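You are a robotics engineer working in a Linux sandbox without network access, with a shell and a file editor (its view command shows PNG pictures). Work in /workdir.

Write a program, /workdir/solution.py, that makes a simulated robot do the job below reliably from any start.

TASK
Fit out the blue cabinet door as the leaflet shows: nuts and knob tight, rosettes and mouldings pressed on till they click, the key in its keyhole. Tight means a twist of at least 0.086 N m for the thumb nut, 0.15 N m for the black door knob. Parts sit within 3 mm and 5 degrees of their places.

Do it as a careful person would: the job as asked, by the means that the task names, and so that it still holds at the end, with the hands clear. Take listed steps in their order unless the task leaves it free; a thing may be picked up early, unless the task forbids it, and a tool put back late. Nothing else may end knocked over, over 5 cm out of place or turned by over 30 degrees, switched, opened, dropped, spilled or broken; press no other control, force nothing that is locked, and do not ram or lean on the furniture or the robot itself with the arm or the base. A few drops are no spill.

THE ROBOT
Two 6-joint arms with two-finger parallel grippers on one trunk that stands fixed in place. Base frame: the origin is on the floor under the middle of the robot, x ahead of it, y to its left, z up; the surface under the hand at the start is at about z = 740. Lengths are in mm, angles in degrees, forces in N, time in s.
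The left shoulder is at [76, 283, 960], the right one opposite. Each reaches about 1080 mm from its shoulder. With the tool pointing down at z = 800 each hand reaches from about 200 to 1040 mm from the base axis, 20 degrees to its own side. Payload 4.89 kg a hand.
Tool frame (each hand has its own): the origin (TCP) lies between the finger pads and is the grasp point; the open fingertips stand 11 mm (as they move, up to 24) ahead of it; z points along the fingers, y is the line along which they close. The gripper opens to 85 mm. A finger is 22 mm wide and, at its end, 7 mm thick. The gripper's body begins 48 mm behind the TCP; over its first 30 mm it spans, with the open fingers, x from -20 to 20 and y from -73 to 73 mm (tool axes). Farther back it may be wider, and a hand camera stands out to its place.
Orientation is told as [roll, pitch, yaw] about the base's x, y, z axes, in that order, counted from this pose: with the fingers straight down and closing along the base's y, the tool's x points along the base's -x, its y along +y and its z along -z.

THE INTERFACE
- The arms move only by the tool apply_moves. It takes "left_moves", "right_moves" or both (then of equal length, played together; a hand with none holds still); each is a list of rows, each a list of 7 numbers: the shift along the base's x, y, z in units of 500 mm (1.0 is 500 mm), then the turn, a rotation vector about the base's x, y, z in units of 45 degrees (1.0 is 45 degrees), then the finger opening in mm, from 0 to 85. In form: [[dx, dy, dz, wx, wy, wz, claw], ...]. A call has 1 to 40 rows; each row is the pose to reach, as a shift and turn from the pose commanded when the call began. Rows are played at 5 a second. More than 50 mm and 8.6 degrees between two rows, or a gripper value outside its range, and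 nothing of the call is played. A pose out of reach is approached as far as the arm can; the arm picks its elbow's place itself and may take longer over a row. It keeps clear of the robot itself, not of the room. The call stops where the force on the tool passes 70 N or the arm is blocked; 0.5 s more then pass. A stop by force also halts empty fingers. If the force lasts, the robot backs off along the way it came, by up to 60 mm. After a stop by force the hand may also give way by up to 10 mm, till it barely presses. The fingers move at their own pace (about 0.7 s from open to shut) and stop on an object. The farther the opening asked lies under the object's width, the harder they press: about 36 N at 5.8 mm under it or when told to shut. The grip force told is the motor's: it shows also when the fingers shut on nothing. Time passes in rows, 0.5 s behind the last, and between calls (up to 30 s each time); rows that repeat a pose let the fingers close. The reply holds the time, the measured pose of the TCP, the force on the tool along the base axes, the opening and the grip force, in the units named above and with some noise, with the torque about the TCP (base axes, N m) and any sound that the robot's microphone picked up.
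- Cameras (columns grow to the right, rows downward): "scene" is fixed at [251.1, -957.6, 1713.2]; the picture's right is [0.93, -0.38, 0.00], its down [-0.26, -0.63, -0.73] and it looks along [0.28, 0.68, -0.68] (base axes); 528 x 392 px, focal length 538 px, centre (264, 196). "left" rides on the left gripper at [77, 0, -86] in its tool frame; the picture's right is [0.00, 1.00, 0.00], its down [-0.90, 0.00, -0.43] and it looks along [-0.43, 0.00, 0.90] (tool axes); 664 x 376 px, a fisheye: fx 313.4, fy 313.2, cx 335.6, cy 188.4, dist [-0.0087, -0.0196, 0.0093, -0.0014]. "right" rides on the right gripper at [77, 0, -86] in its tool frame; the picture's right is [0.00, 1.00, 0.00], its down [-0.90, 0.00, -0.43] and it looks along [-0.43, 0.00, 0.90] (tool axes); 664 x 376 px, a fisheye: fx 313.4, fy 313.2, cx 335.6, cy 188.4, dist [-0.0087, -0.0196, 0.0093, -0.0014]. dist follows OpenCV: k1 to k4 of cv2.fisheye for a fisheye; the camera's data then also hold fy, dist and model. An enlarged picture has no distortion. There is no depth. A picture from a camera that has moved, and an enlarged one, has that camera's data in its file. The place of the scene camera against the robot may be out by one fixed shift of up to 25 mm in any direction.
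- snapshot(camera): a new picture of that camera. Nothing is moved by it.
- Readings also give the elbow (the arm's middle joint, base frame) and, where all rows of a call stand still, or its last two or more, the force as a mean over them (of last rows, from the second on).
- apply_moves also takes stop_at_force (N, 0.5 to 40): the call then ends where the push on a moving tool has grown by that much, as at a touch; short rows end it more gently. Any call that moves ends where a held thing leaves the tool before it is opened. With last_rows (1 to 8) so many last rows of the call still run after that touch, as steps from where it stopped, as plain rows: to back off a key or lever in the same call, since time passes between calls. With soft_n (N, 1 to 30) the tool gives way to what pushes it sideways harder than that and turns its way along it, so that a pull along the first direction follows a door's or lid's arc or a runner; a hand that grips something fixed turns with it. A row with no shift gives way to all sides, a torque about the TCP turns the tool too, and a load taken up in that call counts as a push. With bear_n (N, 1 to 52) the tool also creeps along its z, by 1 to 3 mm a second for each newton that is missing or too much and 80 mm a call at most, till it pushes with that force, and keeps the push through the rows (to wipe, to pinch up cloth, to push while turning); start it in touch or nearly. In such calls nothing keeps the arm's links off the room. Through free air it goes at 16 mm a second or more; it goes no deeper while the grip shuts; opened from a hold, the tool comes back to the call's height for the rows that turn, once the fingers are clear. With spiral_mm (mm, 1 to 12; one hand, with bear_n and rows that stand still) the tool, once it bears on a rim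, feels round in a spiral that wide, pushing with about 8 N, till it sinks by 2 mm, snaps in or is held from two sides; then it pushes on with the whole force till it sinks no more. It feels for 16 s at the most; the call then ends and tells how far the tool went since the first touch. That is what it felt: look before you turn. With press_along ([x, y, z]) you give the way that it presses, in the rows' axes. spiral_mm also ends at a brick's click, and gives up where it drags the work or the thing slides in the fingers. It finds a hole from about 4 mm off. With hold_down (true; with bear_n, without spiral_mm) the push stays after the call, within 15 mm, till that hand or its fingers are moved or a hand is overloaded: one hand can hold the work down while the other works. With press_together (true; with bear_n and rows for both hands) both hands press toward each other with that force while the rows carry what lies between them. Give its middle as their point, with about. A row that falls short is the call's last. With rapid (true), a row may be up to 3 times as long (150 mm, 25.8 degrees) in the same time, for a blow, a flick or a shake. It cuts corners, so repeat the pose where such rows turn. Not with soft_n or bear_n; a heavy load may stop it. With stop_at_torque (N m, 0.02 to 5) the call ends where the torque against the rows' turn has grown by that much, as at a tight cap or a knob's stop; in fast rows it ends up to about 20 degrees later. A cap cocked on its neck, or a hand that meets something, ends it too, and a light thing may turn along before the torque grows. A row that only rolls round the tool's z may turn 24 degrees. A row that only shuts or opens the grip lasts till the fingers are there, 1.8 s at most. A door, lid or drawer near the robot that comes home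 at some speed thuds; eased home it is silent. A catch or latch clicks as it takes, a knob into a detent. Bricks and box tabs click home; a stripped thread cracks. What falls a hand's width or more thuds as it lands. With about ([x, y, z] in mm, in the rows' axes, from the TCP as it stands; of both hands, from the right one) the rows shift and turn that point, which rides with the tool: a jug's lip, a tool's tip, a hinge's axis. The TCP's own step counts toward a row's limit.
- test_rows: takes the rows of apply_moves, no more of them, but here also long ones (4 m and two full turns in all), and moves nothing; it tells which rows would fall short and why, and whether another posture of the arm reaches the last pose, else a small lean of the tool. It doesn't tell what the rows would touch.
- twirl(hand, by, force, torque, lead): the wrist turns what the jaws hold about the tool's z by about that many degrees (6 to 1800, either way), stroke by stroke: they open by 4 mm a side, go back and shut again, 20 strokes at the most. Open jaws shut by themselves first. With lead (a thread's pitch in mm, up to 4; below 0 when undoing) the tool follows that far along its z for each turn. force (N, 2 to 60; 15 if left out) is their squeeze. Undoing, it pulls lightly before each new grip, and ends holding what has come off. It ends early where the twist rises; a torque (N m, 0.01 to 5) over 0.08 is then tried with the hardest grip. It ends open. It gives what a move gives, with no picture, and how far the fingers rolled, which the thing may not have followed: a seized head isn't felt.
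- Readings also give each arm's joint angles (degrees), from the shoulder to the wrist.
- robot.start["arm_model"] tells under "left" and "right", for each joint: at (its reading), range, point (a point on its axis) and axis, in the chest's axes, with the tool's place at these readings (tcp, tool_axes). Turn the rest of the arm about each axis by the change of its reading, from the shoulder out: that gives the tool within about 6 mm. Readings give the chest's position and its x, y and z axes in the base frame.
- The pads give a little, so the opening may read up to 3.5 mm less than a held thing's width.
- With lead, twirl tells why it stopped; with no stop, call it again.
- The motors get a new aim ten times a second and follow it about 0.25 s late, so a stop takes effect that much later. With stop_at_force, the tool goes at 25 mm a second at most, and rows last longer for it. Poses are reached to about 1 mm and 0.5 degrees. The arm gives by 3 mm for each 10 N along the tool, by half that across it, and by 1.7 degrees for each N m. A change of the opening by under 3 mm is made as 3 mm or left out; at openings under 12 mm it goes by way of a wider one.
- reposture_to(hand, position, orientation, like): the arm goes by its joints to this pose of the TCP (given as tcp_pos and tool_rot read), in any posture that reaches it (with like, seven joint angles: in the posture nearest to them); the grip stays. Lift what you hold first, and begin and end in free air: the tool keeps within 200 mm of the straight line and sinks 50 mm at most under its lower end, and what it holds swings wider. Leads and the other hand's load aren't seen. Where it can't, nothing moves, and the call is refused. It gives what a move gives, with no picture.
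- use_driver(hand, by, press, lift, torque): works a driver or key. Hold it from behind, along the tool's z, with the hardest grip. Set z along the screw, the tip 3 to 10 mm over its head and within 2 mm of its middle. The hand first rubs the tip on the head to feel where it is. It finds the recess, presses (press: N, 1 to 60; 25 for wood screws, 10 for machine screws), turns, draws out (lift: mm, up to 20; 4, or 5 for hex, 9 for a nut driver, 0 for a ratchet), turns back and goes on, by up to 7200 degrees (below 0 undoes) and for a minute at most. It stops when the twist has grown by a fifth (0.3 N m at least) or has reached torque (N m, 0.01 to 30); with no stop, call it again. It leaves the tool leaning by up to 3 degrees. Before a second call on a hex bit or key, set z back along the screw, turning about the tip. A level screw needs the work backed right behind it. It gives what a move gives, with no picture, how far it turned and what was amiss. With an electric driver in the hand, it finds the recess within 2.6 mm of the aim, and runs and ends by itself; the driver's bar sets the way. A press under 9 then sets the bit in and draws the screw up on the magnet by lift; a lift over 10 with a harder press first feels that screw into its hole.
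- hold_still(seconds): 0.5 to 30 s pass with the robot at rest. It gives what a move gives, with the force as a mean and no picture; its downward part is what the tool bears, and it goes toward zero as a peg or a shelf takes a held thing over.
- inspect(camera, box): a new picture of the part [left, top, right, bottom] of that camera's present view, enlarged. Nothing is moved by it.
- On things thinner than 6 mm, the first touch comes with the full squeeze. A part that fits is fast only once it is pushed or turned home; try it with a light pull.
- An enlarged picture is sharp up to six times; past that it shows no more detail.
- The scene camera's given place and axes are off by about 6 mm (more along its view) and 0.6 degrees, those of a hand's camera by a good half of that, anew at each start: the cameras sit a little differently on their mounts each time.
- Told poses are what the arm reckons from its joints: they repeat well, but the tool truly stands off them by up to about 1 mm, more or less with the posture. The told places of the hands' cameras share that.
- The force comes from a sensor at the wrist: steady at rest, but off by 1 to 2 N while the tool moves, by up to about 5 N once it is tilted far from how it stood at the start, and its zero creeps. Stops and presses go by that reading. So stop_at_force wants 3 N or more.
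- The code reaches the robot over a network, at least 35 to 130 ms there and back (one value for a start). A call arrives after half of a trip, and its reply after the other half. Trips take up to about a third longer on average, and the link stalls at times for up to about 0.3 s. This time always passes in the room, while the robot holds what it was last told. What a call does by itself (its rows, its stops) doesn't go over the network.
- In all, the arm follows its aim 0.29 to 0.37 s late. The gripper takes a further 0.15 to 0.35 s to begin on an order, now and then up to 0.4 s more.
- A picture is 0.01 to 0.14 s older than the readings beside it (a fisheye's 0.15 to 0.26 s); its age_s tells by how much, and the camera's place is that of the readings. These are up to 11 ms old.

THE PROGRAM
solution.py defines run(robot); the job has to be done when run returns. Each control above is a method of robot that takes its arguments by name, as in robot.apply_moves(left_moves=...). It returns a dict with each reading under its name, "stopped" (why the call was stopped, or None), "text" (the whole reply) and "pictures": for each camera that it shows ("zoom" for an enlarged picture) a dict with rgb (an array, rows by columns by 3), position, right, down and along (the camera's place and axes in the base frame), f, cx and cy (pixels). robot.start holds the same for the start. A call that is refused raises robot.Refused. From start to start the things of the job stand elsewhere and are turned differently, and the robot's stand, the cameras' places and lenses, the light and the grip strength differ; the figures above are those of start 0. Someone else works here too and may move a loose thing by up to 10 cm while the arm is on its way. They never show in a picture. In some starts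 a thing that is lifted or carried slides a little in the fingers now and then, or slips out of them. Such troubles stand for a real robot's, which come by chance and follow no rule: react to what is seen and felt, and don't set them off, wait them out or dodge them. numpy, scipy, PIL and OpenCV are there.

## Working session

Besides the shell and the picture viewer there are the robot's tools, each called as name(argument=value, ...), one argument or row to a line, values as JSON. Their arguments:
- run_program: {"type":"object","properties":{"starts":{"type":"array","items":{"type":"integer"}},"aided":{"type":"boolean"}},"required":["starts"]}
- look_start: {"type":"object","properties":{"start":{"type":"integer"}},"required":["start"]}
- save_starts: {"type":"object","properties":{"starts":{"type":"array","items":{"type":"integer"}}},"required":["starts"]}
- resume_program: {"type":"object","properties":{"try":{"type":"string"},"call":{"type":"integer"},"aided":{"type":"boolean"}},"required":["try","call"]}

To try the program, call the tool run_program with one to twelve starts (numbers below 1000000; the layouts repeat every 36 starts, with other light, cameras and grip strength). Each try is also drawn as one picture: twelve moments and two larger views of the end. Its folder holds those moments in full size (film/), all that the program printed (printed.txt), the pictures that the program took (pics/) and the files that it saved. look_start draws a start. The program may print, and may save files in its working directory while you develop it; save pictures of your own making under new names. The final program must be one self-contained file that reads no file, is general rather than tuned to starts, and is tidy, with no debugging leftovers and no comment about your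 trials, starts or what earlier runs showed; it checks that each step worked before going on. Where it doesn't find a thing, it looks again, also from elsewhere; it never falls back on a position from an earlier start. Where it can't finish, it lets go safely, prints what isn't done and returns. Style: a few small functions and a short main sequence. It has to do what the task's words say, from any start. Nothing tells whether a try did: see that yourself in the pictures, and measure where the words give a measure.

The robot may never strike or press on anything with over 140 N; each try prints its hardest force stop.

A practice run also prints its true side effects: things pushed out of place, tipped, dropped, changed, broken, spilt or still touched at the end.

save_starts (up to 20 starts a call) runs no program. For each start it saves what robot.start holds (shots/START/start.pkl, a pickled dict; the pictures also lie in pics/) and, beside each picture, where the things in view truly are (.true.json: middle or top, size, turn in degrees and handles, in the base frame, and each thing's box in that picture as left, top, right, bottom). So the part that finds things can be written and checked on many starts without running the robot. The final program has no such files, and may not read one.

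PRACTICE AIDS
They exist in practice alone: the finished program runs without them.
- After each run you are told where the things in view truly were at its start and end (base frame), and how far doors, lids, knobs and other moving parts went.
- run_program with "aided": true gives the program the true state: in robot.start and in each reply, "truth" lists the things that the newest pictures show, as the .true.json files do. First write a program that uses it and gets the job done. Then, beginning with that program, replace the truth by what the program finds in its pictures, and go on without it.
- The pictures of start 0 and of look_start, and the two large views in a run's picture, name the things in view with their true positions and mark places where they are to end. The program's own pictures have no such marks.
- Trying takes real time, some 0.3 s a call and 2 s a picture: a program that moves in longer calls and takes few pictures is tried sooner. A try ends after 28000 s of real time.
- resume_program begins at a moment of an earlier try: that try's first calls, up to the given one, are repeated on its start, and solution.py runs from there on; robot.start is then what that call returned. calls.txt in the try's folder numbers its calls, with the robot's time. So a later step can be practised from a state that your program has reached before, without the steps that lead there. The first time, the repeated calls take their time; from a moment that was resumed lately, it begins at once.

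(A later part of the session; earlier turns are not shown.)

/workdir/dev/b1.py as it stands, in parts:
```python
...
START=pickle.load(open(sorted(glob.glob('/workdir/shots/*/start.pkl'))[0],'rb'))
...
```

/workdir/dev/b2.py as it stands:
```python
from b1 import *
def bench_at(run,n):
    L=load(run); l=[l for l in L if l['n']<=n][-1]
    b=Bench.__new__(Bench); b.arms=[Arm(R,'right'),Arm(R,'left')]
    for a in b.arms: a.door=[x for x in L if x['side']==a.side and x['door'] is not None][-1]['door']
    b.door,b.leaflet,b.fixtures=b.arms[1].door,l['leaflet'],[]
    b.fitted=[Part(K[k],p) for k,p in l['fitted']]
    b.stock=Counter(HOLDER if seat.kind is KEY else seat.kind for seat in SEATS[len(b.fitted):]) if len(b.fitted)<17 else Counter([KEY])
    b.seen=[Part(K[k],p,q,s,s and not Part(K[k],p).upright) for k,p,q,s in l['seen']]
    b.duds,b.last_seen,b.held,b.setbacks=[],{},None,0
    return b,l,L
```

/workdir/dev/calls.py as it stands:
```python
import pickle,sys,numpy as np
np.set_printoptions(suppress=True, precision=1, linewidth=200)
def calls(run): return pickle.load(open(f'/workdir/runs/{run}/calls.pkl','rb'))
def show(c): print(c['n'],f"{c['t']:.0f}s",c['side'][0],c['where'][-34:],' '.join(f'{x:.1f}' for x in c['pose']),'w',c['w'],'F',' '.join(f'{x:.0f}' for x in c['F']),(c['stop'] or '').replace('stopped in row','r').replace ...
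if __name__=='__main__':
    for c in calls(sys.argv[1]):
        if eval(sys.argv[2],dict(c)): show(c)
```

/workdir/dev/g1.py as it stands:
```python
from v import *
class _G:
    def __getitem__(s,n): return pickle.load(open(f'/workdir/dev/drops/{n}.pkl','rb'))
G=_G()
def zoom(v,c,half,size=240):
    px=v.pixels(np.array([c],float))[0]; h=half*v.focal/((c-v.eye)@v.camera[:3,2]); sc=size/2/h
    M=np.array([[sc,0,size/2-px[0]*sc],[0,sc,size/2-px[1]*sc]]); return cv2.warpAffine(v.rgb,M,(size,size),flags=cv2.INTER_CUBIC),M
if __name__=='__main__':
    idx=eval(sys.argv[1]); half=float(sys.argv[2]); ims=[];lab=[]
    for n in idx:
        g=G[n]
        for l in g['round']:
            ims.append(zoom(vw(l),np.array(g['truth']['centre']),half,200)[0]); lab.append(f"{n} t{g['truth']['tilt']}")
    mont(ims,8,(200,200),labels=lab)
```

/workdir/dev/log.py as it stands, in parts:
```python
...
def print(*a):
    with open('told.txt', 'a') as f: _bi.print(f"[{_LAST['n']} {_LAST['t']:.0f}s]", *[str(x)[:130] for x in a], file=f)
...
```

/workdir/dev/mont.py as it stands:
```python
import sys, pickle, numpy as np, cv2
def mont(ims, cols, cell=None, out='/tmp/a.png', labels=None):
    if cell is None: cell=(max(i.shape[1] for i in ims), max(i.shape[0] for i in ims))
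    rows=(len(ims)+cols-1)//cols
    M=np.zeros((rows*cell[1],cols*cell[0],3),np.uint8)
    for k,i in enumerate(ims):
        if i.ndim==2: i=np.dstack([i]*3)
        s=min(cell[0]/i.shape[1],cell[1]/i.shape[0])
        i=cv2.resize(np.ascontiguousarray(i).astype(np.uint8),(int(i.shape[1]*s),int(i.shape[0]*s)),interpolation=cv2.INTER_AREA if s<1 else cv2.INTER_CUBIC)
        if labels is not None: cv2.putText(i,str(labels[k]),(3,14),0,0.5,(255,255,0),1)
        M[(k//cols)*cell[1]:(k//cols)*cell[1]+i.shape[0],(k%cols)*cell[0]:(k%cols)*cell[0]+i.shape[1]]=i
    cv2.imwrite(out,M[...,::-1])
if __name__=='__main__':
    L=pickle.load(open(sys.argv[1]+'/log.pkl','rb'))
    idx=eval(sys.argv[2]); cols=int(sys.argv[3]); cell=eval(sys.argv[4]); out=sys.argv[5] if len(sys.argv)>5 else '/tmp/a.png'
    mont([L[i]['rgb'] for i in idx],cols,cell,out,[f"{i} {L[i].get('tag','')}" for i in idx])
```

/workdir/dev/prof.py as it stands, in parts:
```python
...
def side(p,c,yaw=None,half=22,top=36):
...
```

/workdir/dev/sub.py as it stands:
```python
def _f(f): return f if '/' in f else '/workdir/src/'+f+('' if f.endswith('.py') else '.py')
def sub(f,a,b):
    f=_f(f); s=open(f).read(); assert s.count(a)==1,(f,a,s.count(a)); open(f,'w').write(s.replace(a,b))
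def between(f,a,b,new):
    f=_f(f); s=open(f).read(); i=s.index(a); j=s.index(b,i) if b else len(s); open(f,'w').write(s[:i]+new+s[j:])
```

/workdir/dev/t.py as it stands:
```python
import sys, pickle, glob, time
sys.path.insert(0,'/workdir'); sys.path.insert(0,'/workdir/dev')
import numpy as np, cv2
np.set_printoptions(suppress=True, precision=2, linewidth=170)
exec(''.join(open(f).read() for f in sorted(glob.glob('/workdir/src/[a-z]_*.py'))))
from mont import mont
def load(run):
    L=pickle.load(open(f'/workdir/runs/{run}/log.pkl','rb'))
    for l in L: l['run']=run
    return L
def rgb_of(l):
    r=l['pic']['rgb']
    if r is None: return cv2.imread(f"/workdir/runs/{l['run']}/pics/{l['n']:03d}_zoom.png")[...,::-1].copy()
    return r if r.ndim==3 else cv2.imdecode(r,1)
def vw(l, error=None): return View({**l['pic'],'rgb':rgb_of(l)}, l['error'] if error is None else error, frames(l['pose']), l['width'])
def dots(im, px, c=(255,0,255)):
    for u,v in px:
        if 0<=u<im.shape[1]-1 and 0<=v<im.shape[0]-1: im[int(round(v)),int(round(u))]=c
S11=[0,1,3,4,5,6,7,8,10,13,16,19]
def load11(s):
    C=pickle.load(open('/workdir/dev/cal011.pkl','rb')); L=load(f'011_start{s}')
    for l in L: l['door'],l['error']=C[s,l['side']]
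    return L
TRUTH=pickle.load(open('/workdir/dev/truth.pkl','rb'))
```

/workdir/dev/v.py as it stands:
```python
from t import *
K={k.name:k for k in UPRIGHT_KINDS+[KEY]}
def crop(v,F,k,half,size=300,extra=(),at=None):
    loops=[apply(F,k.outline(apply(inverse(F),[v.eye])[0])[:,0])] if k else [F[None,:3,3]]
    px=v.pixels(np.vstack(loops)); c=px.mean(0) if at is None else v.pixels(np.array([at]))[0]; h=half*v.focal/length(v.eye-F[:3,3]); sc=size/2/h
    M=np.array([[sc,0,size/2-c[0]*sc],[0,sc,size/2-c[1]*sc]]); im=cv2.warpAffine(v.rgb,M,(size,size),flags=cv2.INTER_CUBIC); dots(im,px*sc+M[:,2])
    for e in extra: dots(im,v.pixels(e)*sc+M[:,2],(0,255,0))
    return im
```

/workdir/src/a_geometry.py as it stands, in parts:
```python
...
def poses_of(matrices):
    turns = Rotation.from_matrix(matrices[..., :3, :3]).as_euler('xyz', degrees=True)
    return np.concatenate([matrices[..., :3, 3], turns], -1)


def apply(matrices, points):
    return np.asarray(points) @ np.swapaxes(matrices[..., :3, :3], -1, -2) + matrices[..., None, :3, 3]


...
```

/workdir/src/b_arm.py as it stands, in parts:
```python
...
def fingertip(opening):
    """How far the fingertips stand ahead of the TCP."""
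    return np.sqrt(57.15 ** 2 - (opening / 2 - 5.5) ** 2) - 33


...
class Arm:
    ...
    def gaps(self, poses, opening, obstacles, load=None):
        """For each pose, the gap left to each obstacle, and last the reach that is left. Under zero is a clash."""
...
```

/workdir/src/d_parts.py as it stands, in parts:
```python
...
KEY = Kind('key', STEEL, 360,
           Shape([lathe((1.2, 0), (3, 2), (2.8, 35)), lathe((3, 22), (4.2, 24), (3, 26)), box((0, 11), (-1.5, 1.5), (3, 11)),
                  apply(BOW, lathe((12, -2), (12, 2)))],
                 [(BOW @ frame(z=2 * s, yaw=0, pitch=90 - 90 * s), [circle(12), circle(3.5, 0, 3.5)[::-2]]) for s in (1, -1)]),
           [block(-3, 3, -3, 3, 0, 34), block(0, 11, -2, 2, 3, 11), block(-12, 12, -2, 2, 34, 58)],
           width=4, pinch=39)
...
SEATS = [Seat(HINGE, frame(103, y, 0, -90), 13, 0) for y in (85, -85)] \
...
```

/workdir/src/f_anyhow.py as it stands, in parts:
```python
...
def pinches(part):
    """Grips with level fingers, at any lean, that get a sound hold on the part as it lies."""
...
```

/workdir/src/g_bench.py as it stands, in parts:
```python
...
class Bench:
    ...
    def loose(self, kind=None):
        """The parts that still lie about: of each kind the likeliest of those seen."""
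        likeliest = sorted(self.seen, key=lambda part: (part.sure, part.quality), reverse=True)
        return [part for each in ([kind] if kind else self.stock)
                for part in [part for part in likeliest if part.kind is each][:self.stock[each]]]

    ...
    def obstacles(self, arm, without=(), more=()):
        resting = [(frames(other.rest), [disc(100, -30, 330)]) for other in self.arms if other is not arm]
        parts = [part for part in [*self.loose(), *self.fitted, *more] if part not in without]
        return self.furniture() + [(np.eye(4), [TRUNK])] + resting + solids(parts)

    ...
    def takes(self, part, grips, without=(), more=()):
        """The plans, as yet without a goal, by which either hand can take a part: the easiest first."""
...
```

```bash
cd /workdir/dev; python - <<'E'
from sub import *
sub('/workdir/dev/t.py',"    for l in L: l['run']=run\n","    fs=sorted(glob.glob(f'/workdir/runs/{run}/pics/*_zoom.png'),key=lambda f:int(f.split('/')[-1].split('_')[0]))\n    for l,f in zip(L,fs): l['file']=f\n")
sub('/workdir/dev/t.py',"""f"/workdir/runs/{l['run']}/pics/{l['n']:03d}_zoom.png\"""","l['file']")
E
cat > k6.py <<'E'
from b2 import *
b,l,L=bench_at('023_start1',1408)
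print(l['n'],l['tag'], np.abs(rgb_of(l).astype(int)-rgb_of({**l,'pic':{'rgb':None}})).max())
part=b.loose(KEY)[0]; print(poses_of(part.place)); seat=SEATS[-1]
gr=pinches(part); tk=b.takes(part,gr); print(len(gr),len(tk))
seen=set()
for t in tk:
    h=poses_of(part.place@t.grip.hand); goal=t.arm.door@seat.place; g=poses_of(goal@t.grip.hand)
    key=(round(h[4]),round(t.grip.width),round(g[5]/10),t.arm.side)
    if key in seen: continue
    seen.add(key)
    ob=b.obstacles(t.arm,[part]); gaps=t.arm.gaps(g,t.grip.opening,ob)[0]
    print(t.arm.side[0],'lean',h[4].round(),'w',round(t.grip.width,1),'tip in key',apply(t.grip.hand,[[0,0,-fingertip(t.grip.width)]])[0].round(),'goal',g[3:].round(),'gap %.1f'%gaps[:-1].min(),gaps[:-1].argmin(),'spare %.0f'%gaps[-1])
E
python k6.py
```

```text
1404 fit/<genexpr>/advance/make_reachable/aim 0
[ 546.65  -73.13  744.32   90.32    3.54 -179.94]
136 240
r lean 0.0 w 58.0 tip in key [ 0. -3. 29.] goal [90. -0. 94.] gap -52.9 55 spare -73
l lean 0.0 w 58.0 tip in key [ 0. -3. 29.] goal [90. -0. 94.] gap -52.9 55 spare -150
r lean 0.0 w 14.1 tip in key [ 4. -3.  5.] goal [ 180.   90. -176.] gap -64.1 5 spare -79
l lean 0.0 w 14.1 tip in key [ 4. -3.  5.] goal [ 180.   90. -176.] gap -64.1 5 spare -159
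r lean 0.0 w 14.1 tip in key [ 4. -3.  5.] goal [180. -90.   4.] gap -64.1 5 spare -79
l lean 0.0 w 14.1 tip in key [ 4. -3.  5.] goal [180. -90.   4.] gap -64.1 5 spare -159
r lean -15.0 w 58.0 tip in key [-8. -1. 29.] goal [90.  0. 79.] gap -52.9 55 spare -49
l lean -15.0 w 58.0 tip in key [-8. -1. 29.] goal [90.  0. 79.] gap -52.9 55 spare -181
r lean 15.0 w 58.0 tip in key [ 8.  0. 29.] goal [ 90.  -0. 109.] gap -52.9 55 spare -89
l lean 15.0 w 58.0 tip in key [ 8.  0. 29.] goal [ 90.  -0. 109.] gap -52.9 55 spare -111
l lean 0.0 w 58.0 tip in key [ 0. -3. 29.] goal [-90.   0. -86.] gap -52.9 55 spare -150
r lean 0.0 w 58.0 tip in key [ 0. -3. 29.] goal [-90.   0. -86.] gap -52.9 55 spare -73
r lean 0.0 w 24.1 tip in key [ 0. -3. 53.] goal [ 180.   90. -176.] gap -30.0 42 spare -76
l lean 0.0 w 24.1 tip in key [ 0. -3. 53.] goal [ 180.   90. -176.] gap -29.0 42 spare -152
r lean 0.0 w 24.1 tip in key [ 0. -3. 53.] goal [180. -90.   4.] gap -41.0 0 spare -76
l lean 0.0 w 24.1 tip in key [ 0. -3. 53.] goal [180. -90.   4.] gap -41.0 0 spare -152
r lean -15.0 w 8.2 tip in key [ 0. -0. 18.] goal [ 0. 75.  4.] gap -26.7 47 spare -43
l lean -15.0 w 8.2 tip in key [ 0. -0. 18.] goal [ 0. 75.  4.] gap -26.7 47 spare -118
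r lean 15.0 w 8.2 tip in key [ 0. -0. 18.] goal [   0.  -75. -176.] gap -41.6 0 spare -43
l lean 15.0 w 8.2 tip in key [ 0. -0. 18.] goal [   0.  -75. -176.] gap -41.6 0 spare -118
r lean -28.0 w 58.0 tip in key [-7.  2. 29.] goal [90.  0. 66.] gap -52.6 54 spare -17
l lean -28.0 w 58.0 tip in key [-7.  2. 29.] goal [90.  0. 66.] gap -52.6 54 spare -202
r lean -15.0 w 24.1 tip in key [ 0. -0. 43.] goal [ 0. 75.  4.] gap -9.2 47 spare -42
l lean -15.0 w 24.1 tip in key [ 0. -0. 43.] goal [ 0. 75.  4.] gap -9.2 47 spare -117
r lean 15.0 w 24.1 tip in key [ 0. -0. 43.] goal [   0.  -75. -176.] gap -19.9 5 spare -42
l lean 15.0 w 24.1 tip in key [ 0. -0. 43.] goal [   0.  -75. -176.] gap -21.5 5 spare -117
r lean -15.0 w 14.1 tip in key [ 4. -0. -1.] goal [ 0. 75.  4.] gap -37.8 55 spare -42
l lean -15.0 w 14.1 tip in key [ 4. -0. -1.] goal [ 0. 75.  4.] gap -37.8 55 spare -121
r lean 15.0 w 14.1 tip in key [ 4. -0. -1.] goal [   0.  -75. -176.] gap -56.6 0 spare -42
l lean 15.0 w 14.1 tip in key [ 4. -0. -1.] goal [   0.  -75. -176.] gap -56.6 0 spare -121
l lean 15.0 w 58.0 tip in key [-8. -1. 29.] goal [ -90.   -0. -101.] gap -52.9 55 spare -181
l lean -28.0 w 8.2 tip in key [-0.  2. 14.] goal [ 0. 62.  4.] gap -11.3 6 spare -79
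r lean 28.0 w 8.2 tip in key [-0.  2. 14.] goal [   0.  -62. -176.] gap -29.3 5 spare -8
l lean 28.0 w 8.2 tip in key [-0.  2. 14.] goal [   0.  -62. -176.] gap -30.9 5 spare -79
r lean -28.0 w 8.2 tip in key [-0.  2. 14.] goal [ 0. 62.  4.] gap -11.3 6 spare -3
r lean 15.0 w 58.0 tip in key [-8. -1. 29.] goal [ -90.   -0. -101.] gap -52.9 55 spare -49
l lean -28.0 w 24.1 tip in key [-0.  2. 39.] goal [ 0. 62.  4.] gap 7.6 52 spare -80
r lean 28.0 w 24.1 tip in key [-0.  2. 39.] goal [   0.  -62. -176.] gap -25.1 55 spare -8
l lean 28.0 w 24.1 tip in key [-0.  2. 39.] goal [   0.  -62. -176.] gap -26.7 55 spare -80
r lean -28.0 w 24.1 tip in key [-0.  2. 39.] goal [ 0. 62.  4.] gap 8.1 52 spare -4
r lean -40.0 w 58.0 tip in key [-9.  3. 29.] goal [90.  0. 54.] gap -44.0 10 spare 19
l lean -40.0 w 58.0 tip in key [-9.  3. 29.] goal [90.  0. 54.] gap -43.9 10 spare -210
r lean -28.0 w 14.0 tip in key [ 4.  2. -0.] goal [ 0. 62.  4.] gap -21.7 47 spare -1
l lean -28.0 w 14.0 tip in key [ 4.  2. -0.] goal [ 0. 62.  4.] gap -21.7 47 spare -81
r lean 28.0 w 14.0 tip in key [ 4.  2. -0.] goal [   0.  -62. -176.] gap -29.4 5 spare -8
l lean 28.0 w 14.0 tip in key [ 4.  2. -0.] goal [   0.  -62. -176.] gap -31.1 5 spare -81
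l lean -40.0 w 8.2 tip in key [-0.  4. 16.] goal [ 0. 50.  4.] gap -8.8 6 spare -39
r lean 40.0 w 8.2 tip in key [-0.  4. 16.] goal [   0.  -50. -176.] gap -25.6 55 spare -6
l lean 40.0 w 8.2 tip in key [-0.  4. 16.] goal [   0.  -50. -176.] gap -26.5 55 spare -39
r lean -40.0 w 8.2 tip in key [-0.  4. 16.] goal [ 0. 50.  4.] gap -8.8 6 spare 40
l lean 28.0 w 58.0 tip in key [-7.  2. 29.] goal [ -90.   -0. -114.] gap -52.6 54 spare -202
l lean -40.0 w 24.1 tip in key [-0.  4. 40.] goal [ 0. 50.  4.] gap 8.4 56 spare -41
r lean 40.0 w 24.1 tip in key [-0.  4. 40.] goal [   0.  -50. -176.] gap -2.7 55 spare -6
l lean 40.0 w 24.1 tip in key [-0.  4. 40.] goal [   0.  -50. -176.] gap -2.9 55 spare -41
r lean 28.0 w 58.0 tip in key [-7.  2. 29.] goal [ -90.   -0. -114.] gap -52.6 54 spare -17
r lean -40.0 w 24.0 tip in key [-0.  4. 52.] goal [180. -50.   4.] gap -98.2 0 spare -119
r lean 50.0 w 8.2 tip in key [-0.  5. 31.] goal [ 180.   40. -176.] gap -70.8 0 spare -122
l lean 50.0 w 8.2 tip in key [-0.  5. 31.] goal [ 180.   40. -176.] gap -67.8 0 spare -211
r lean 40.0 w 14.0 tip in key [ 4.  4. 18.] goal [ 180.   50. -176.] gap -85.7 0 spare -128
l lean 40.0 w 14.0 tip in key [ 4.  4. 18.] goal [ 180.   50. -176.] gap -86.2 0 spare -217
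r lean -40.0 w 14.0 tip in key [ 4.  4. 18.] goal [180. -50.   4.] gap -85.7 0 spare -128
l lean -40.0 w 14.0 tip in key [4. 4. 1.] goal [ 0. 50.  4.] gap -15.1 6 spare -41
r lean 50.0 w 24.1 tip in key [-0.  5. 55.] goal [ 180.   40. -176.] gap -88.8 0 spare -114
l lean 50.0 w 24.1 tip in key [-0.  5. 55.] goal [ 180.   40. -176.] gap -87.8 0 spare -204
l lean 40.0 w 58.0 tip in key [-9.  3. 29.] goal [ -90.   -0. -126.] gap -43.9 10 spare -210
r lean 50.0 w 14.0 tip in key [4. 5. 3.] goal [   0.  -40. -176.] gap -15.9 6 spare -5
l lean 50.0 w 14.0 tip in key [4. 5. 3.] goal [   0.  -40. -176.] gap -15.9 6 spare -5
r lean 40.0 w 58.0 tip in key [-9.  3. 29.] goal [ -90.   -0. -126.] gap -44.0 10 spare 19
l lean 50.0 w 58.0 tip in key [-7.  5. 29.] goal [ -90.   -0. -136.] gap -50.5 10 spare -212
r lean 60.0 w 14.1 tip in key [ 4.  6. -1.] goal [   0.  -30. -176.] gap -15.4 6 spare -3
r lean 60.0 w 8.2 tip in key [-0.  6. 19.] goal [   0.  -30. -176.] gap -2.9 6 spare -3
r lean 50.0 w 58.0 tip in key [-7.  5. 29.] goal [ -90.   -0. -136.] gap -50.5 10 spare 55
l lean 60.0 w 8.2 tip in key [-0.  6. 30.] goal [ 180.   30. -176.] gap -83.2 0 spare -206
r lean 60.0 w 5.9 tip in key [-0.  6.  9.] goal [   0.  -30. -176.] gap -12.6 6 spare -3
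l lean 60.0 w 14.0 tip in key [ 4.  7. 15.] goal [ 180.   30. -176.] gap -73.5 0 spare -214
l lean 60.0 w 5.8 tip in key [-0.  6. 25.] goal [ 180.   30. -176.] gap -79.9 0 spare -208
l lean 60.0 w 24.1 tip in key [-0.  6. 54.] goal [ 180.   30. -176.] gap -81.5 0 spare -198
r lean 60.0 w 24.1 tip in key [-0.  6. 38.] goal [   0.  -30. -176.] gap 8.1 56 spare -3
```

```bash
cd /workdir/dev; python - <<'E'
from b1 import *
for s in ('left','right'):
    m=START['arm_model'][s]
    print(s,[(j['range'],j['at']) for j in (m['joints'] if 'joints' in m else m)] if isinstance(m,dict) else m)
E
cat ../runs/023_start1/printed.txt | grep -n "key" | head -8 | cut -c1-150;  cat ../runs/023_start{1,2,3,6}/printed.txt | grep -v "key\|survey" | cut -c1-130
```

```text
44:[1055 1959s] examine key [827. 306. 779.] (array([826.8, 307. , 779.9]), 'tilt 5 q 0.50')
45:[1068 1989s] INJECTED drop of key at [717.  86. 891.]
46:[1068 1989s] search key
47:[1093 2043s] examine key [761. 140. 744.] (array([761.1, 139.8, 744.1]), 'tilt 90 q 0.52')
48:[1102 2066s] put_down key
49:[1123 2100s] examine key [520. -41. 744.] (array([519.6, -42.3, 744.1]), 'tilt 90 q 0.61')
50:[1133 2125s] put_down key
51:[1153 2152s] examine key [520. -66. 744.] (array([521. , -66.4, 744.2]), 'tilt 90 q 0.60')
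[94 149s] put_down thumb nut
[115 183s] examine thumb nut [520. -66. 749.] (array([518. , -66.7, 748.5]), 'tilt 0 q 0.67')
[125 212s] put_down short moulding
[145 242s] examine short moulding [ 521. -116.  747.] (array([ 519.8, -116.8,  746.7]), 'tilt 0 q 0.69')
[159 276s] INJECTED drop of hinge at [748. 139. 856.]
[159 276s] search hinge
[185 327s] examine hinge [792. 174. 746.] (array([792. , 174.3, 745.6]), 'tilt 168 q 0.61')
[194 352s] put_down hinge
[215 387s] examine hinge [526.  94. 767.] (array([518.5,  80.2, 746.1]), 'tilt 167 q 0.60')
[225 413s] put_down hinge
[247 450s] examine hinge [445.  34. 744.] (array([442.7,  27. , 743.2]), 'tilt 0 q 0.63')
[316 569s] examine thumb nut [799. 224. 749.] (array([797.7, 224.7, 748.5]), 'tilt 0 q 0.69')
[365 653s] put_down thumb nut
[386 686s] examine thumb nut [545. -66. 749.] (array([544.3, -66.3, 748.5]), 'tilt 0 q 0.72')
[495 866s] put_down rosette
[516 899s] examine rosette [520. -41. 747.] (array([519.6, -41.3, 747.2]), 'tilt 0 q 0.80')
[550 963s] INJECTED drop of rosette at [656.  61. 854.]
[550 963s] search rosette
[575 1016s] examine rosette [659.  95. 779.] (array([658.9,  95.4, 779.2]), 'tilt 0 q 0.73')
[585 1045s] put_down rosette
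[605 1074s] examine rosette [545. -41. 747.] (array([543.7, -40.9, 747.2]), 'tilt 0 q 0.77')
[636 1139s] put_down rosette
[657 1173s] examine rosette [520. -41. 747.] (array([519.8, -41.7, 747.2]), 'tilt 0 q 0.80')
[670 1201s] INJECTED drop of rosette at [ 610. -109.  855.]
[670 1201s] search rosette
[695 1252s] examine rosette [567. -86. 750.] (array([567.4, -85.6, 748.3]), 'tilt 180 q 0.82')
[705 1284s] put_down rosette
[727 1322s] examine rosette [522. -41. 753.] (array([518.7, -42.3, 752.9]), 'tilt 90 q 0.78')
[738 1352s] put_down rosette
[760 1388s] examine rosette [520. -16. 747.] (array([518.7, -17. , 747.2]), 'tilt 0 q 0.78')
[772 1415s] INJECTED drop of rosette at [ 655. -143.  855.]
[772 1415s] search rosette
[797 1468s] examine rosette [ 628. -107.  780.] (array([ 628.2, -106.6,  779.2]), 'tilt 0 q 0.84')
[808 1498s] put_down rosette
[829 1529s] examine rosette [545. -41. 747.] (array([544.5, -42.2, 747.2]), 'tilt 0 q 0.76')
[882 1629s] put_down short moulding
[902 1660s] examine short moulding [520. -41. 747.] (array([520.2, -41.6, 746.7]), 'tilt 0 q 0.68')
[936 1726s] INJECTED drop of long moulding at [ 760. -173.  854.]
[936 1726s] search long moulding
[962 1780s] examine long moulding [ 763. -214.  773.] (array([ 763.2, -213.9,  772.1]), 'tilt 17 q 0.56')
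[971 1807s] put_down long moulding
[991 1840s] examine long moulding [520. -41. 747.] (array([520. , -41.5, 746.7]), 'tilt 0 q 0.41')
[2004 3784s] fitted 17
[94 148s] put_down rosette
[115 180s] examine rosette [470. -40. 747.] (array([470.7, -39.6, 747.2]), 'tilt 0 q 0.79')
[145 236s] put_down hinge
[165 267s] examine hinge [470.  35. 743.] (array([470.8,  35.2, 743.2]), 'tilt 0 q 0.63')
[252 411s] put_down thumb nut
[273 443s] examine thumb nut [470. -90. 749.] (array([468.7, -90. , 748.5]), 'tilt 0 q 0.68')
[305 497s] INJECTED drop of backplate at [596.  74. 852.]
[305 497s] search backplate
[332 553s] examine backplate [609. 145. 745.] (array([608.9, 144.8, 744. ]), 'tilt 0 q 0.77')
[459 749s] the rosette is not in the fingers as it should be
[462 753s] search rosette
[488 804s] examine rosette [739. 240. 747.] (array([739.2, 239.9, 747.2]), 'tilt 0 q 0.82')
[540 897s] put_down short moulding
[560 928s] examine short moulding [470. -40. 747.] (array([471.4, -39.9, 746.7]), 'tilt 0 q 0.62')
[574 960s] INJECTED drop of short moulding at [ 637. -125.  854.]
[574 960s] search short moulding
[600 1014s] examine short moulding [ 586. -100.  779.] (array([586.7, -99.7, 778.5]), 'tilt 169 q 0.76')
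[609 1040s] put_down short moulding
[632 1076s] examine short moulding [495. -15. 747.] (array([503.9, -17.3, 746.7]), 'tilt 0 q 0.68')
[1676 3001s] fitted 17
[93 148s] the thumb nut is not in the fingers as it should be
[96 152s] search thumb nut
[121 195s] examine thumb nut [934. -44. 749.] (array([934.9, -44. , 748.5]), 'tilt 0 q 0.76')
[130 221s] put_down thumb nut
[150 251s] examine thumb nut [570. -66. 749.] (array([569. , -65.1, 748.5]), 'tilt 0 q 0.71')
[161 285s] put_down rosette
[182 320s] examine rosette [570. -16. 747.] (array([570.2, -15.9, 747.2]), 'tilt 0 q 0.81')
[193 353s] put_down rosette
[214 386s] examine rosette [545.  34. 747.] (array([545. ,  34. , 747.2]), 'tilt 0 q 0.77')
[227 420s] INJECTED drop of hinge at [862.  68. 858.]
[227 420s] search hinge
[254 475s] examine hinge [812. 101. 778.] (array([812.5, 100.9, 777.9]), 'tilt 8 q 0.60')
[264 500s] put_down hinge
[285 533s] examine hinge [495. -91. 743.] (array([494.5, -90.9, 743.2]), 'tilt 0 q 0.56')
[358 659s] INJECTED drop of thumb nut at [866.  22. 857.]
[358 659s] search thumb nut
[383 706s] examine thumb nut [794. -53. 750.] (array([794. , -53.4, 749. ]), 'tilt 89 q 0.69')
[393 736s] put_down thumb nut
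[415 774s] examine thumb nut [570. -91. 752.] (array([568.8, -88.4, 748.5]), 'tilt 0 q 0.71')
[444 830s] put_down thumb nut
[465 864s] examine thumb nut [570. -66. 749.] (array([569.6, -65.8, 748.5]), 'tilt 0 q 0.73')
[494 921s] put_down thumb nut
[515 955s] examine thumb nut [570. -66. 749.] (array([569.2, -65.5, 748.5]), 'tilt 0 q 0.73')
[566 1044s] INJECTED drop of knob at [803. 114. 864.]
[566 1044s] search knob
[591 1097s] examine knob [798. 159. 755.] (array([797.6, 159.4, 755.3]), 'tilt 70 q 0.59')
[601 1124s] put_down knob
[621 1157s] examine knob [545. -66. 755.] (array([545.3, -65.8, 755.5]), 'tilt 0 q 0.66')
[746 1384s] put_down rosette
[767 1420s] examine rosette [570. -41. 747.] (array([568.7, -41.8, 747.2]), 'tilt 0 q 0.82')
[780 1448s] INJECTED drop of rosette at [ 683. -125.  855.]
[780 1448s] search rosette
[818 1533s] examine rosette [563. -96. 747.] (array([562.6, -96.2, 747.2]), 'tilt 0 q 0.76')
[854 1604s] INJECTED drop of short moulding at [ 858. -150.  854.]
[854 1604s] search short moulding
[879 1653s] examine short moulding [ 884. -210.  747.] (array([ 884. , -210.4,  746.7]), 'tilt 0 q 0.59')
[907 1706s] search long moulding
[931 1752s] examine long moulding [ 918. -443.  747.] (array([ 917.9, -444.2,  746.7]), 'tilt 0 q 0.54')
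[936 1769s] drag short moulding
[945 1788s] search short moulding
[969 1821s] examine short moulding [1055. -318.  751.] (array([1060.5, -314.6,  746.7]), 'tilt 0 q 0.68')
[972 1831s] drag short moulding
[981 1848s] search short moulding
[1005 1881s] examine short moulding [1038. -315.  747.] (array([1038.5, -314.7,  746.7]), 'tilt 0 q 0.68')
[1008 1892s] drag short moulding
[1017 1908s] search short moulding
[1041 1943s] examine short moulding [1015. -316.  747.] (array([1014.6, -315.5,  746.7]), 'tilt 0 q 0.72')
[1052 1968s] put_down short moulding
[1075 2006s] examine short moulding [570. -66. 747.] (array([569.6, -65.9, 746.7]), 'tilt 0 q 0.67')
[1245 2342s] the right arm was stopped in row 3 (right hand): the held thing left the tool; the commanded pose is now the measured
[1319 2488s] the right arm was stopped in row 3 (right hand): the held thing left the tool; the commanded pose is now the measured
[2051 3939s] fitted 17
[93 148s] put_down rosette
[113 176s] examine rosette [445.  60. 747.] (array([446.5,  59.1, 747.2]), 'tilt 0 q 0.80')
[127 207s] INJECTED drop of hinge at [545. 299. 856.]
[127 207s] search hinge
[153 263s] examine hinge [472. 370. 744.] (array([472.5, 370.4, 743.2]), 'tilt 0 q 0.52')
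[165 290s] INJECTED drop of hinge at [741. 145. 856.]
[165 290s] search hinge
[191 346s] examine hinge [701. 245. 744.] (array([701.3, 245.4, 743.2]), 'tilt 0 q 0.61')
[222 401s] INJECTED drop of hinge at [796. 220. 857.]
[222 401s] search hinge
[251 454s] examine hinge [757. 259. 744.] (array([757.1, 259.2, 743.2]), 'tilt 0 q 0.62')
[263 480s] INJECTED drop of hinge at [748.  43. 857.]
[263 480s] search hinge
[289 531s] examine hinge [780.  87. 745.] (array([780.7,  88.7, 746.1]), 'tilt 167 q 0.61')
[299 559s] put_down hinge
[319 590s] examine hinge [332.  10. 760.] (array([336.3,   9.2, 743.2]), 'tilt 0 q 0.63')
[486 844s] INJECTED drop of rosette at [644. 143. 855.]
[486 844s] search rosette
[512 900s] examine rosette [549.  68. 786.] (array([548.,  66., 785.]), 'tilt 31 q 0.69')
[522 926s] put_down rosette
[542 953s] examine rosette [445.  60. 747.] (array([457.1,  57. , 747.2]), 'tilt 0 q 0.77')
[692 1229s] INJECTED drop of long moulding at [681.  45. 854.]
[692 1229s] search long moulding
[718 1283s] examine long moulding [683.  25. 788.] (array([682.6,  25.2, 788.3]), 'tilt 6 q 0.62')
[729 1315s] put_down long moulding
[750 1350s] examine long moulding [420.  35. 747.] (array([420.3,  31.2, 746.7]), 'tilt 0 q 0.54')
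[794 1451s] examine long moulding [684.  60. 779.] (array([677.4,  59.2, 782.3]), 'tilt 28 q 0.57')
[806 1481s] put_down long moulding
[832 1524s] examine long moulding [446. -15. 747.] (array([445. , -17. , 746.7]), 'tilt 0 q 0.61')
[1898 3538s] fitted 17Traceback (most recent call last):
  File "<stdin>", line 4, in <module>
TypeError: string indices must be integers, not 'str'
```

```bash
cd /workdir/dev; python - <<'E'
from b1 import *
for s in ('left','right'):
    m=START['arm_model'][s]
    for k,v in m.items(): print(s,k,str(v)[:700] if s=='right' else '')
E
python calls.py 023_start3 "1236<n<1247 or 1312<n<1320" | cut -c1-170; python calls.py 023_start6 "755<n<778" | cut -c1-190
```

```text
left at 
left range 
left point 
left axis 
left slides 
left tcp 
left tool_axes 
right at [18.1, 10.49, 0.0, 94.09, 104.6, 90.03, 18.1]
right range [[-170.0, 170.0], [-95.0, 112.0], [0.0, 0.0], [2.0, 164.0], [-66.0, 273.0], [-170.0, 170.0], [-175.0, 175.0]]
right point [[60.0, -420.0, 0.0], [17.1, -288.8, 0.0], [17.1, -288.8, 0.0], [131.4, -389.3, 417.9], [492.0, -271.5, 319.2], [452.5, -150.8, 319.2], [547.6, -119.7, 219.3]]
right axis [[0.0, 0.0, 1.0], [-0.3106, 0.9505, 0.0], [0.0, 0.0, 0.0], [-0.3106, 0.9505, 0.0], [0.3106, -0.9505, 0.0], [-0.9505, -0.3106, -0.0004], [0.0006, -0.0003, -1.0]]
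right slides [False, False, False, False, False, False, False]
right tcp [547.7, -119.8, 77.2]
right tool_axes [[-1.0, 0.0, -0.0006], [0.0, 1.0, -0.0003], [0.0006, -0.0003, -1.0]]
1237 2331s r xpr>/advance/make_reachable/aim/go 742.4 -24.7 854.2 0.2 39.9 -60.2 w 85.3 F 1 0 2  
1238 2332s r ce/make_reachable/aim/picture/stay 742.5 -24.8 854.5 0.2 40.0 -60.2 w 85.3 F 0 0 1  
1240 2334s r e/make_reachable/take/descend/stay 742.5 -24.8 854.5 0.2 39.9 -60.2 w 14.0 F 0 0 2  
1241 2335s r dvance/make_reachable/take/descend 743.4 -23.9 848.5 0.2 40.0 -60.2 w 14.0 F 0 0 1  
1242 2337s r dvance/make_reachable/take/descend 742.5 -23.8 815.0 0.2 40.0 -60.2 w 14.0 F 0 0 2  
1243 2339s r dvance/make_reachable/take/descend 742.7 -23.8 798.6 0.2 40.0 -60.2 w 14.0 F 0 0 2  
1244 2341s r >/advance/make_reachable/take/stay 742.8 -23.8 798.9 0.0 40.5 -60.3 w 5.8 F 0 1 3  
1245 2342s r nexpr>/advance/make_reachable/take 742.7 -23.9 845.2 0.0 40.4 -60.3 w 0.0 F 0 -0 1 r 3 (right hand): the held thing left the tool 
1246 2344s r fit/recover/let_go/stay 742.6 -23.8 845.6 0.0 40.4 -60.3 w 6.1 F 0 -0 2  
1314 2481s r e/make_reachable/take/descend/stay 739.3 -17.2 855.8 -0.1 14.9 120.1 w 14.0 F 1 -0 0  
1315 2482s r dvance/make_reachable/take/descend 739.2 -18.7 848.1 -0.1 14.9 119.6 w 14.0 F 1 -1 1  
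1316 2484s r dvance/make_reachable/take/descend 738.5 -17.6 814.4 -0.1 14.9 119.6 w 14.0 F 0 -0 1  
1317 2486s r dvance/make_reachable/take/descend 739.3 -18.1 797.8 -0.1 14.9 120.1 w 14.0 F 0 -1 1  
1318 2487s r >/advance/make_reachable/take/stay 739.4 -17.6 798.6 -0.1 14.9 120.1 w 5.8 F 1 -0 3  
1319 2488s r nexpr>/advance/make_reachable/take 739.1 -17.7 851.0 -0.1 14.9 120.1 w 0.0 F 1 -1 0 r 3 (right hand): the held thing left the tool 
756 1370s l /advance/install/take/descend/stay 420.1 31.5 854.3 0.1 -0.2 -60.0 w 24.1 F -0 1 0  
757 1370s l expr>/advance/install/take/descend 421.6 33.1 816.0 0.1 -0.1 -59.9 w 24.1 F -0 1 0  
758 1372s l expr>/advance/install/take/descend 421.2 32.2 782.0 0.1 -0.1 -60.0 w 24.1 F -0 0 0  
759 1374s l expr>/advance/install/take/descend 421.0 32.5 765.9 0.1 -0.1 -60.5 w 24.1 F -0 0 0  
760 1376s l genexpr>/advance/install/take/stay 421.0 32.5 765.9 0.1 -0.1 -60.5 w 18.0 F -0 0 0  
761 1377s l fit/<genexpr>/advance/install/take 420.8 32.7 853.5 0.1 0.0 -60.5 w 18.0 F -1 1 -0  
762 1382s l pr>/advance/install/carry/carry/go 684.6 60.2 854.0 -0.4 0.2 90.2 w 18.0 F -1 0 0  
763 1383s l nexpr>/advance/install/carry/carry 684.2 60.1 826.2 -0.1 0.2 90.2 w 18.0 F -0 -0 1  
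764 1384s l vance/install/line_up/picture/stay 684.3 60.1 825.8 0.1 0.1 90.2 w 18.0 F 0 0 -0  
766 1385s l expr>/advance/install/set_on/lower 684.7 60.1 818.0 0.1 0.1 90.2 w 18.0 F -0 0 0  
767 1387s l expr>/advance/install/set_on/lower 684.5 60.4 809.5 0.1 0.1 89.7 w 18.0 F -0 -0 0  
768 1389s l expr>/advance/install/set_on/lower 684.6 60.5 802.6 0.1 0.1 89.7 w 18.0 F -0 -0 0 r 8 (left hand): TOUCH 
769 1406s l nexpr>/advance/install/set_on/stay 683.6 61.7 797.7 -1.4 1.0 92.5 w 18.7 F 15 -10 3  ['the left tool went since the first touch: [-0.9, 1.3, -1.3]']
770 1409s l fit/<genexpr>/advance/install/stay 683.7 62.5 795.8 -1.4 0.6 92.7 w 18.7 F 6 -3 36  
771 1411s l dvance/install/release/let_go/stay 683.8 62.5 796.0 -1.1 0.7 91.9 w 24.1 F -0 0 0  
772 1413s l pr>/advance/install/release/let_go 680.5 65.7 797.2 -0.8 0.2 93.4 w 24.8 F 6 -1 -2  
773 1414s l dvance/install/release/let_go/lift 678.0 66.1 857.8 -0.5 0.0 93.5 w 24.1 F -0 0 0  
774 1417s l xpr>/advance/install/press_home/go 330.3 294.2 1059.2 -0.1 -0.1 -0.1 w 24.1 F -0 0 0  
775 1422s r xpr>/advance/install/press_home/go 684.8 59.3 865.2 0.0 0.1 30.2 w 0.0 F -0 0 -0  
776 1425s r >/advance/install/press_home/lower 683.8 59.7 825.5 0.0 0.1 30.2 w 0.0 F 0 1 1  
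777 1426s r >/advance/install/press_home/lower 684.0 59.6 815.8 0.0 0.1 30.2 w 0.0 F -0 0 1  
```

```bash
cd /workdir; ls; wc -l src/*; cat build.sh; ls dev runs 2>/dev/null | head -80
```

```text
bak
build.sh
dev
pics
runs
shots
solution.py
src
start0
  134 src/a_geometry.py
  164 src/b_arm.py
  190 src/c_view.py
  266 src/d_parts.py
  116 src/e_upright.py
  195 src/f_anyhow.py
  273 src/g_bench.py
  389 src/h_job.py
 1727 total
#!/bin/sh
cd /workdir; cat src/[a-z]_*.py "$@" > solution.py; python -c "import solution"
dev:
TH.pkl
a1.py
a2.py
a3.py
a4.py
b1.py
b2.py
base.py
brief.py
c1.py
cal011.pkl
calls.py
d1.py
d2.py
d3.py
dbg.py
doors.pkl
drop.py
drops
e1.py
e2.py
e3.py
e4.py
e5.py
e6.py
ev.py
fast.py
g0.py
g1.py
g2.py
g3.py
k1.py
k2.py
k3.py
k4.py
k5.py
k6.py
l1.py
leaf011.pkl
log.py
look.py
m1.py
m2.py
m3.py
meas.py
mem.py
mont.py
mp.py
ov.py
p1.py
p2.py
prof.py
q.py
q2.py
res.py
room.py
s1.py
six.pkl
six.py
slips.py
sub.py
sv
sv.py
t.py
truth.pkl
v.py
x1.py
x10.py
x11.py
x2.py
x6.py
x7.py
x8.py
x9.py

runs:
002_start0
003_start0
004_start0
```

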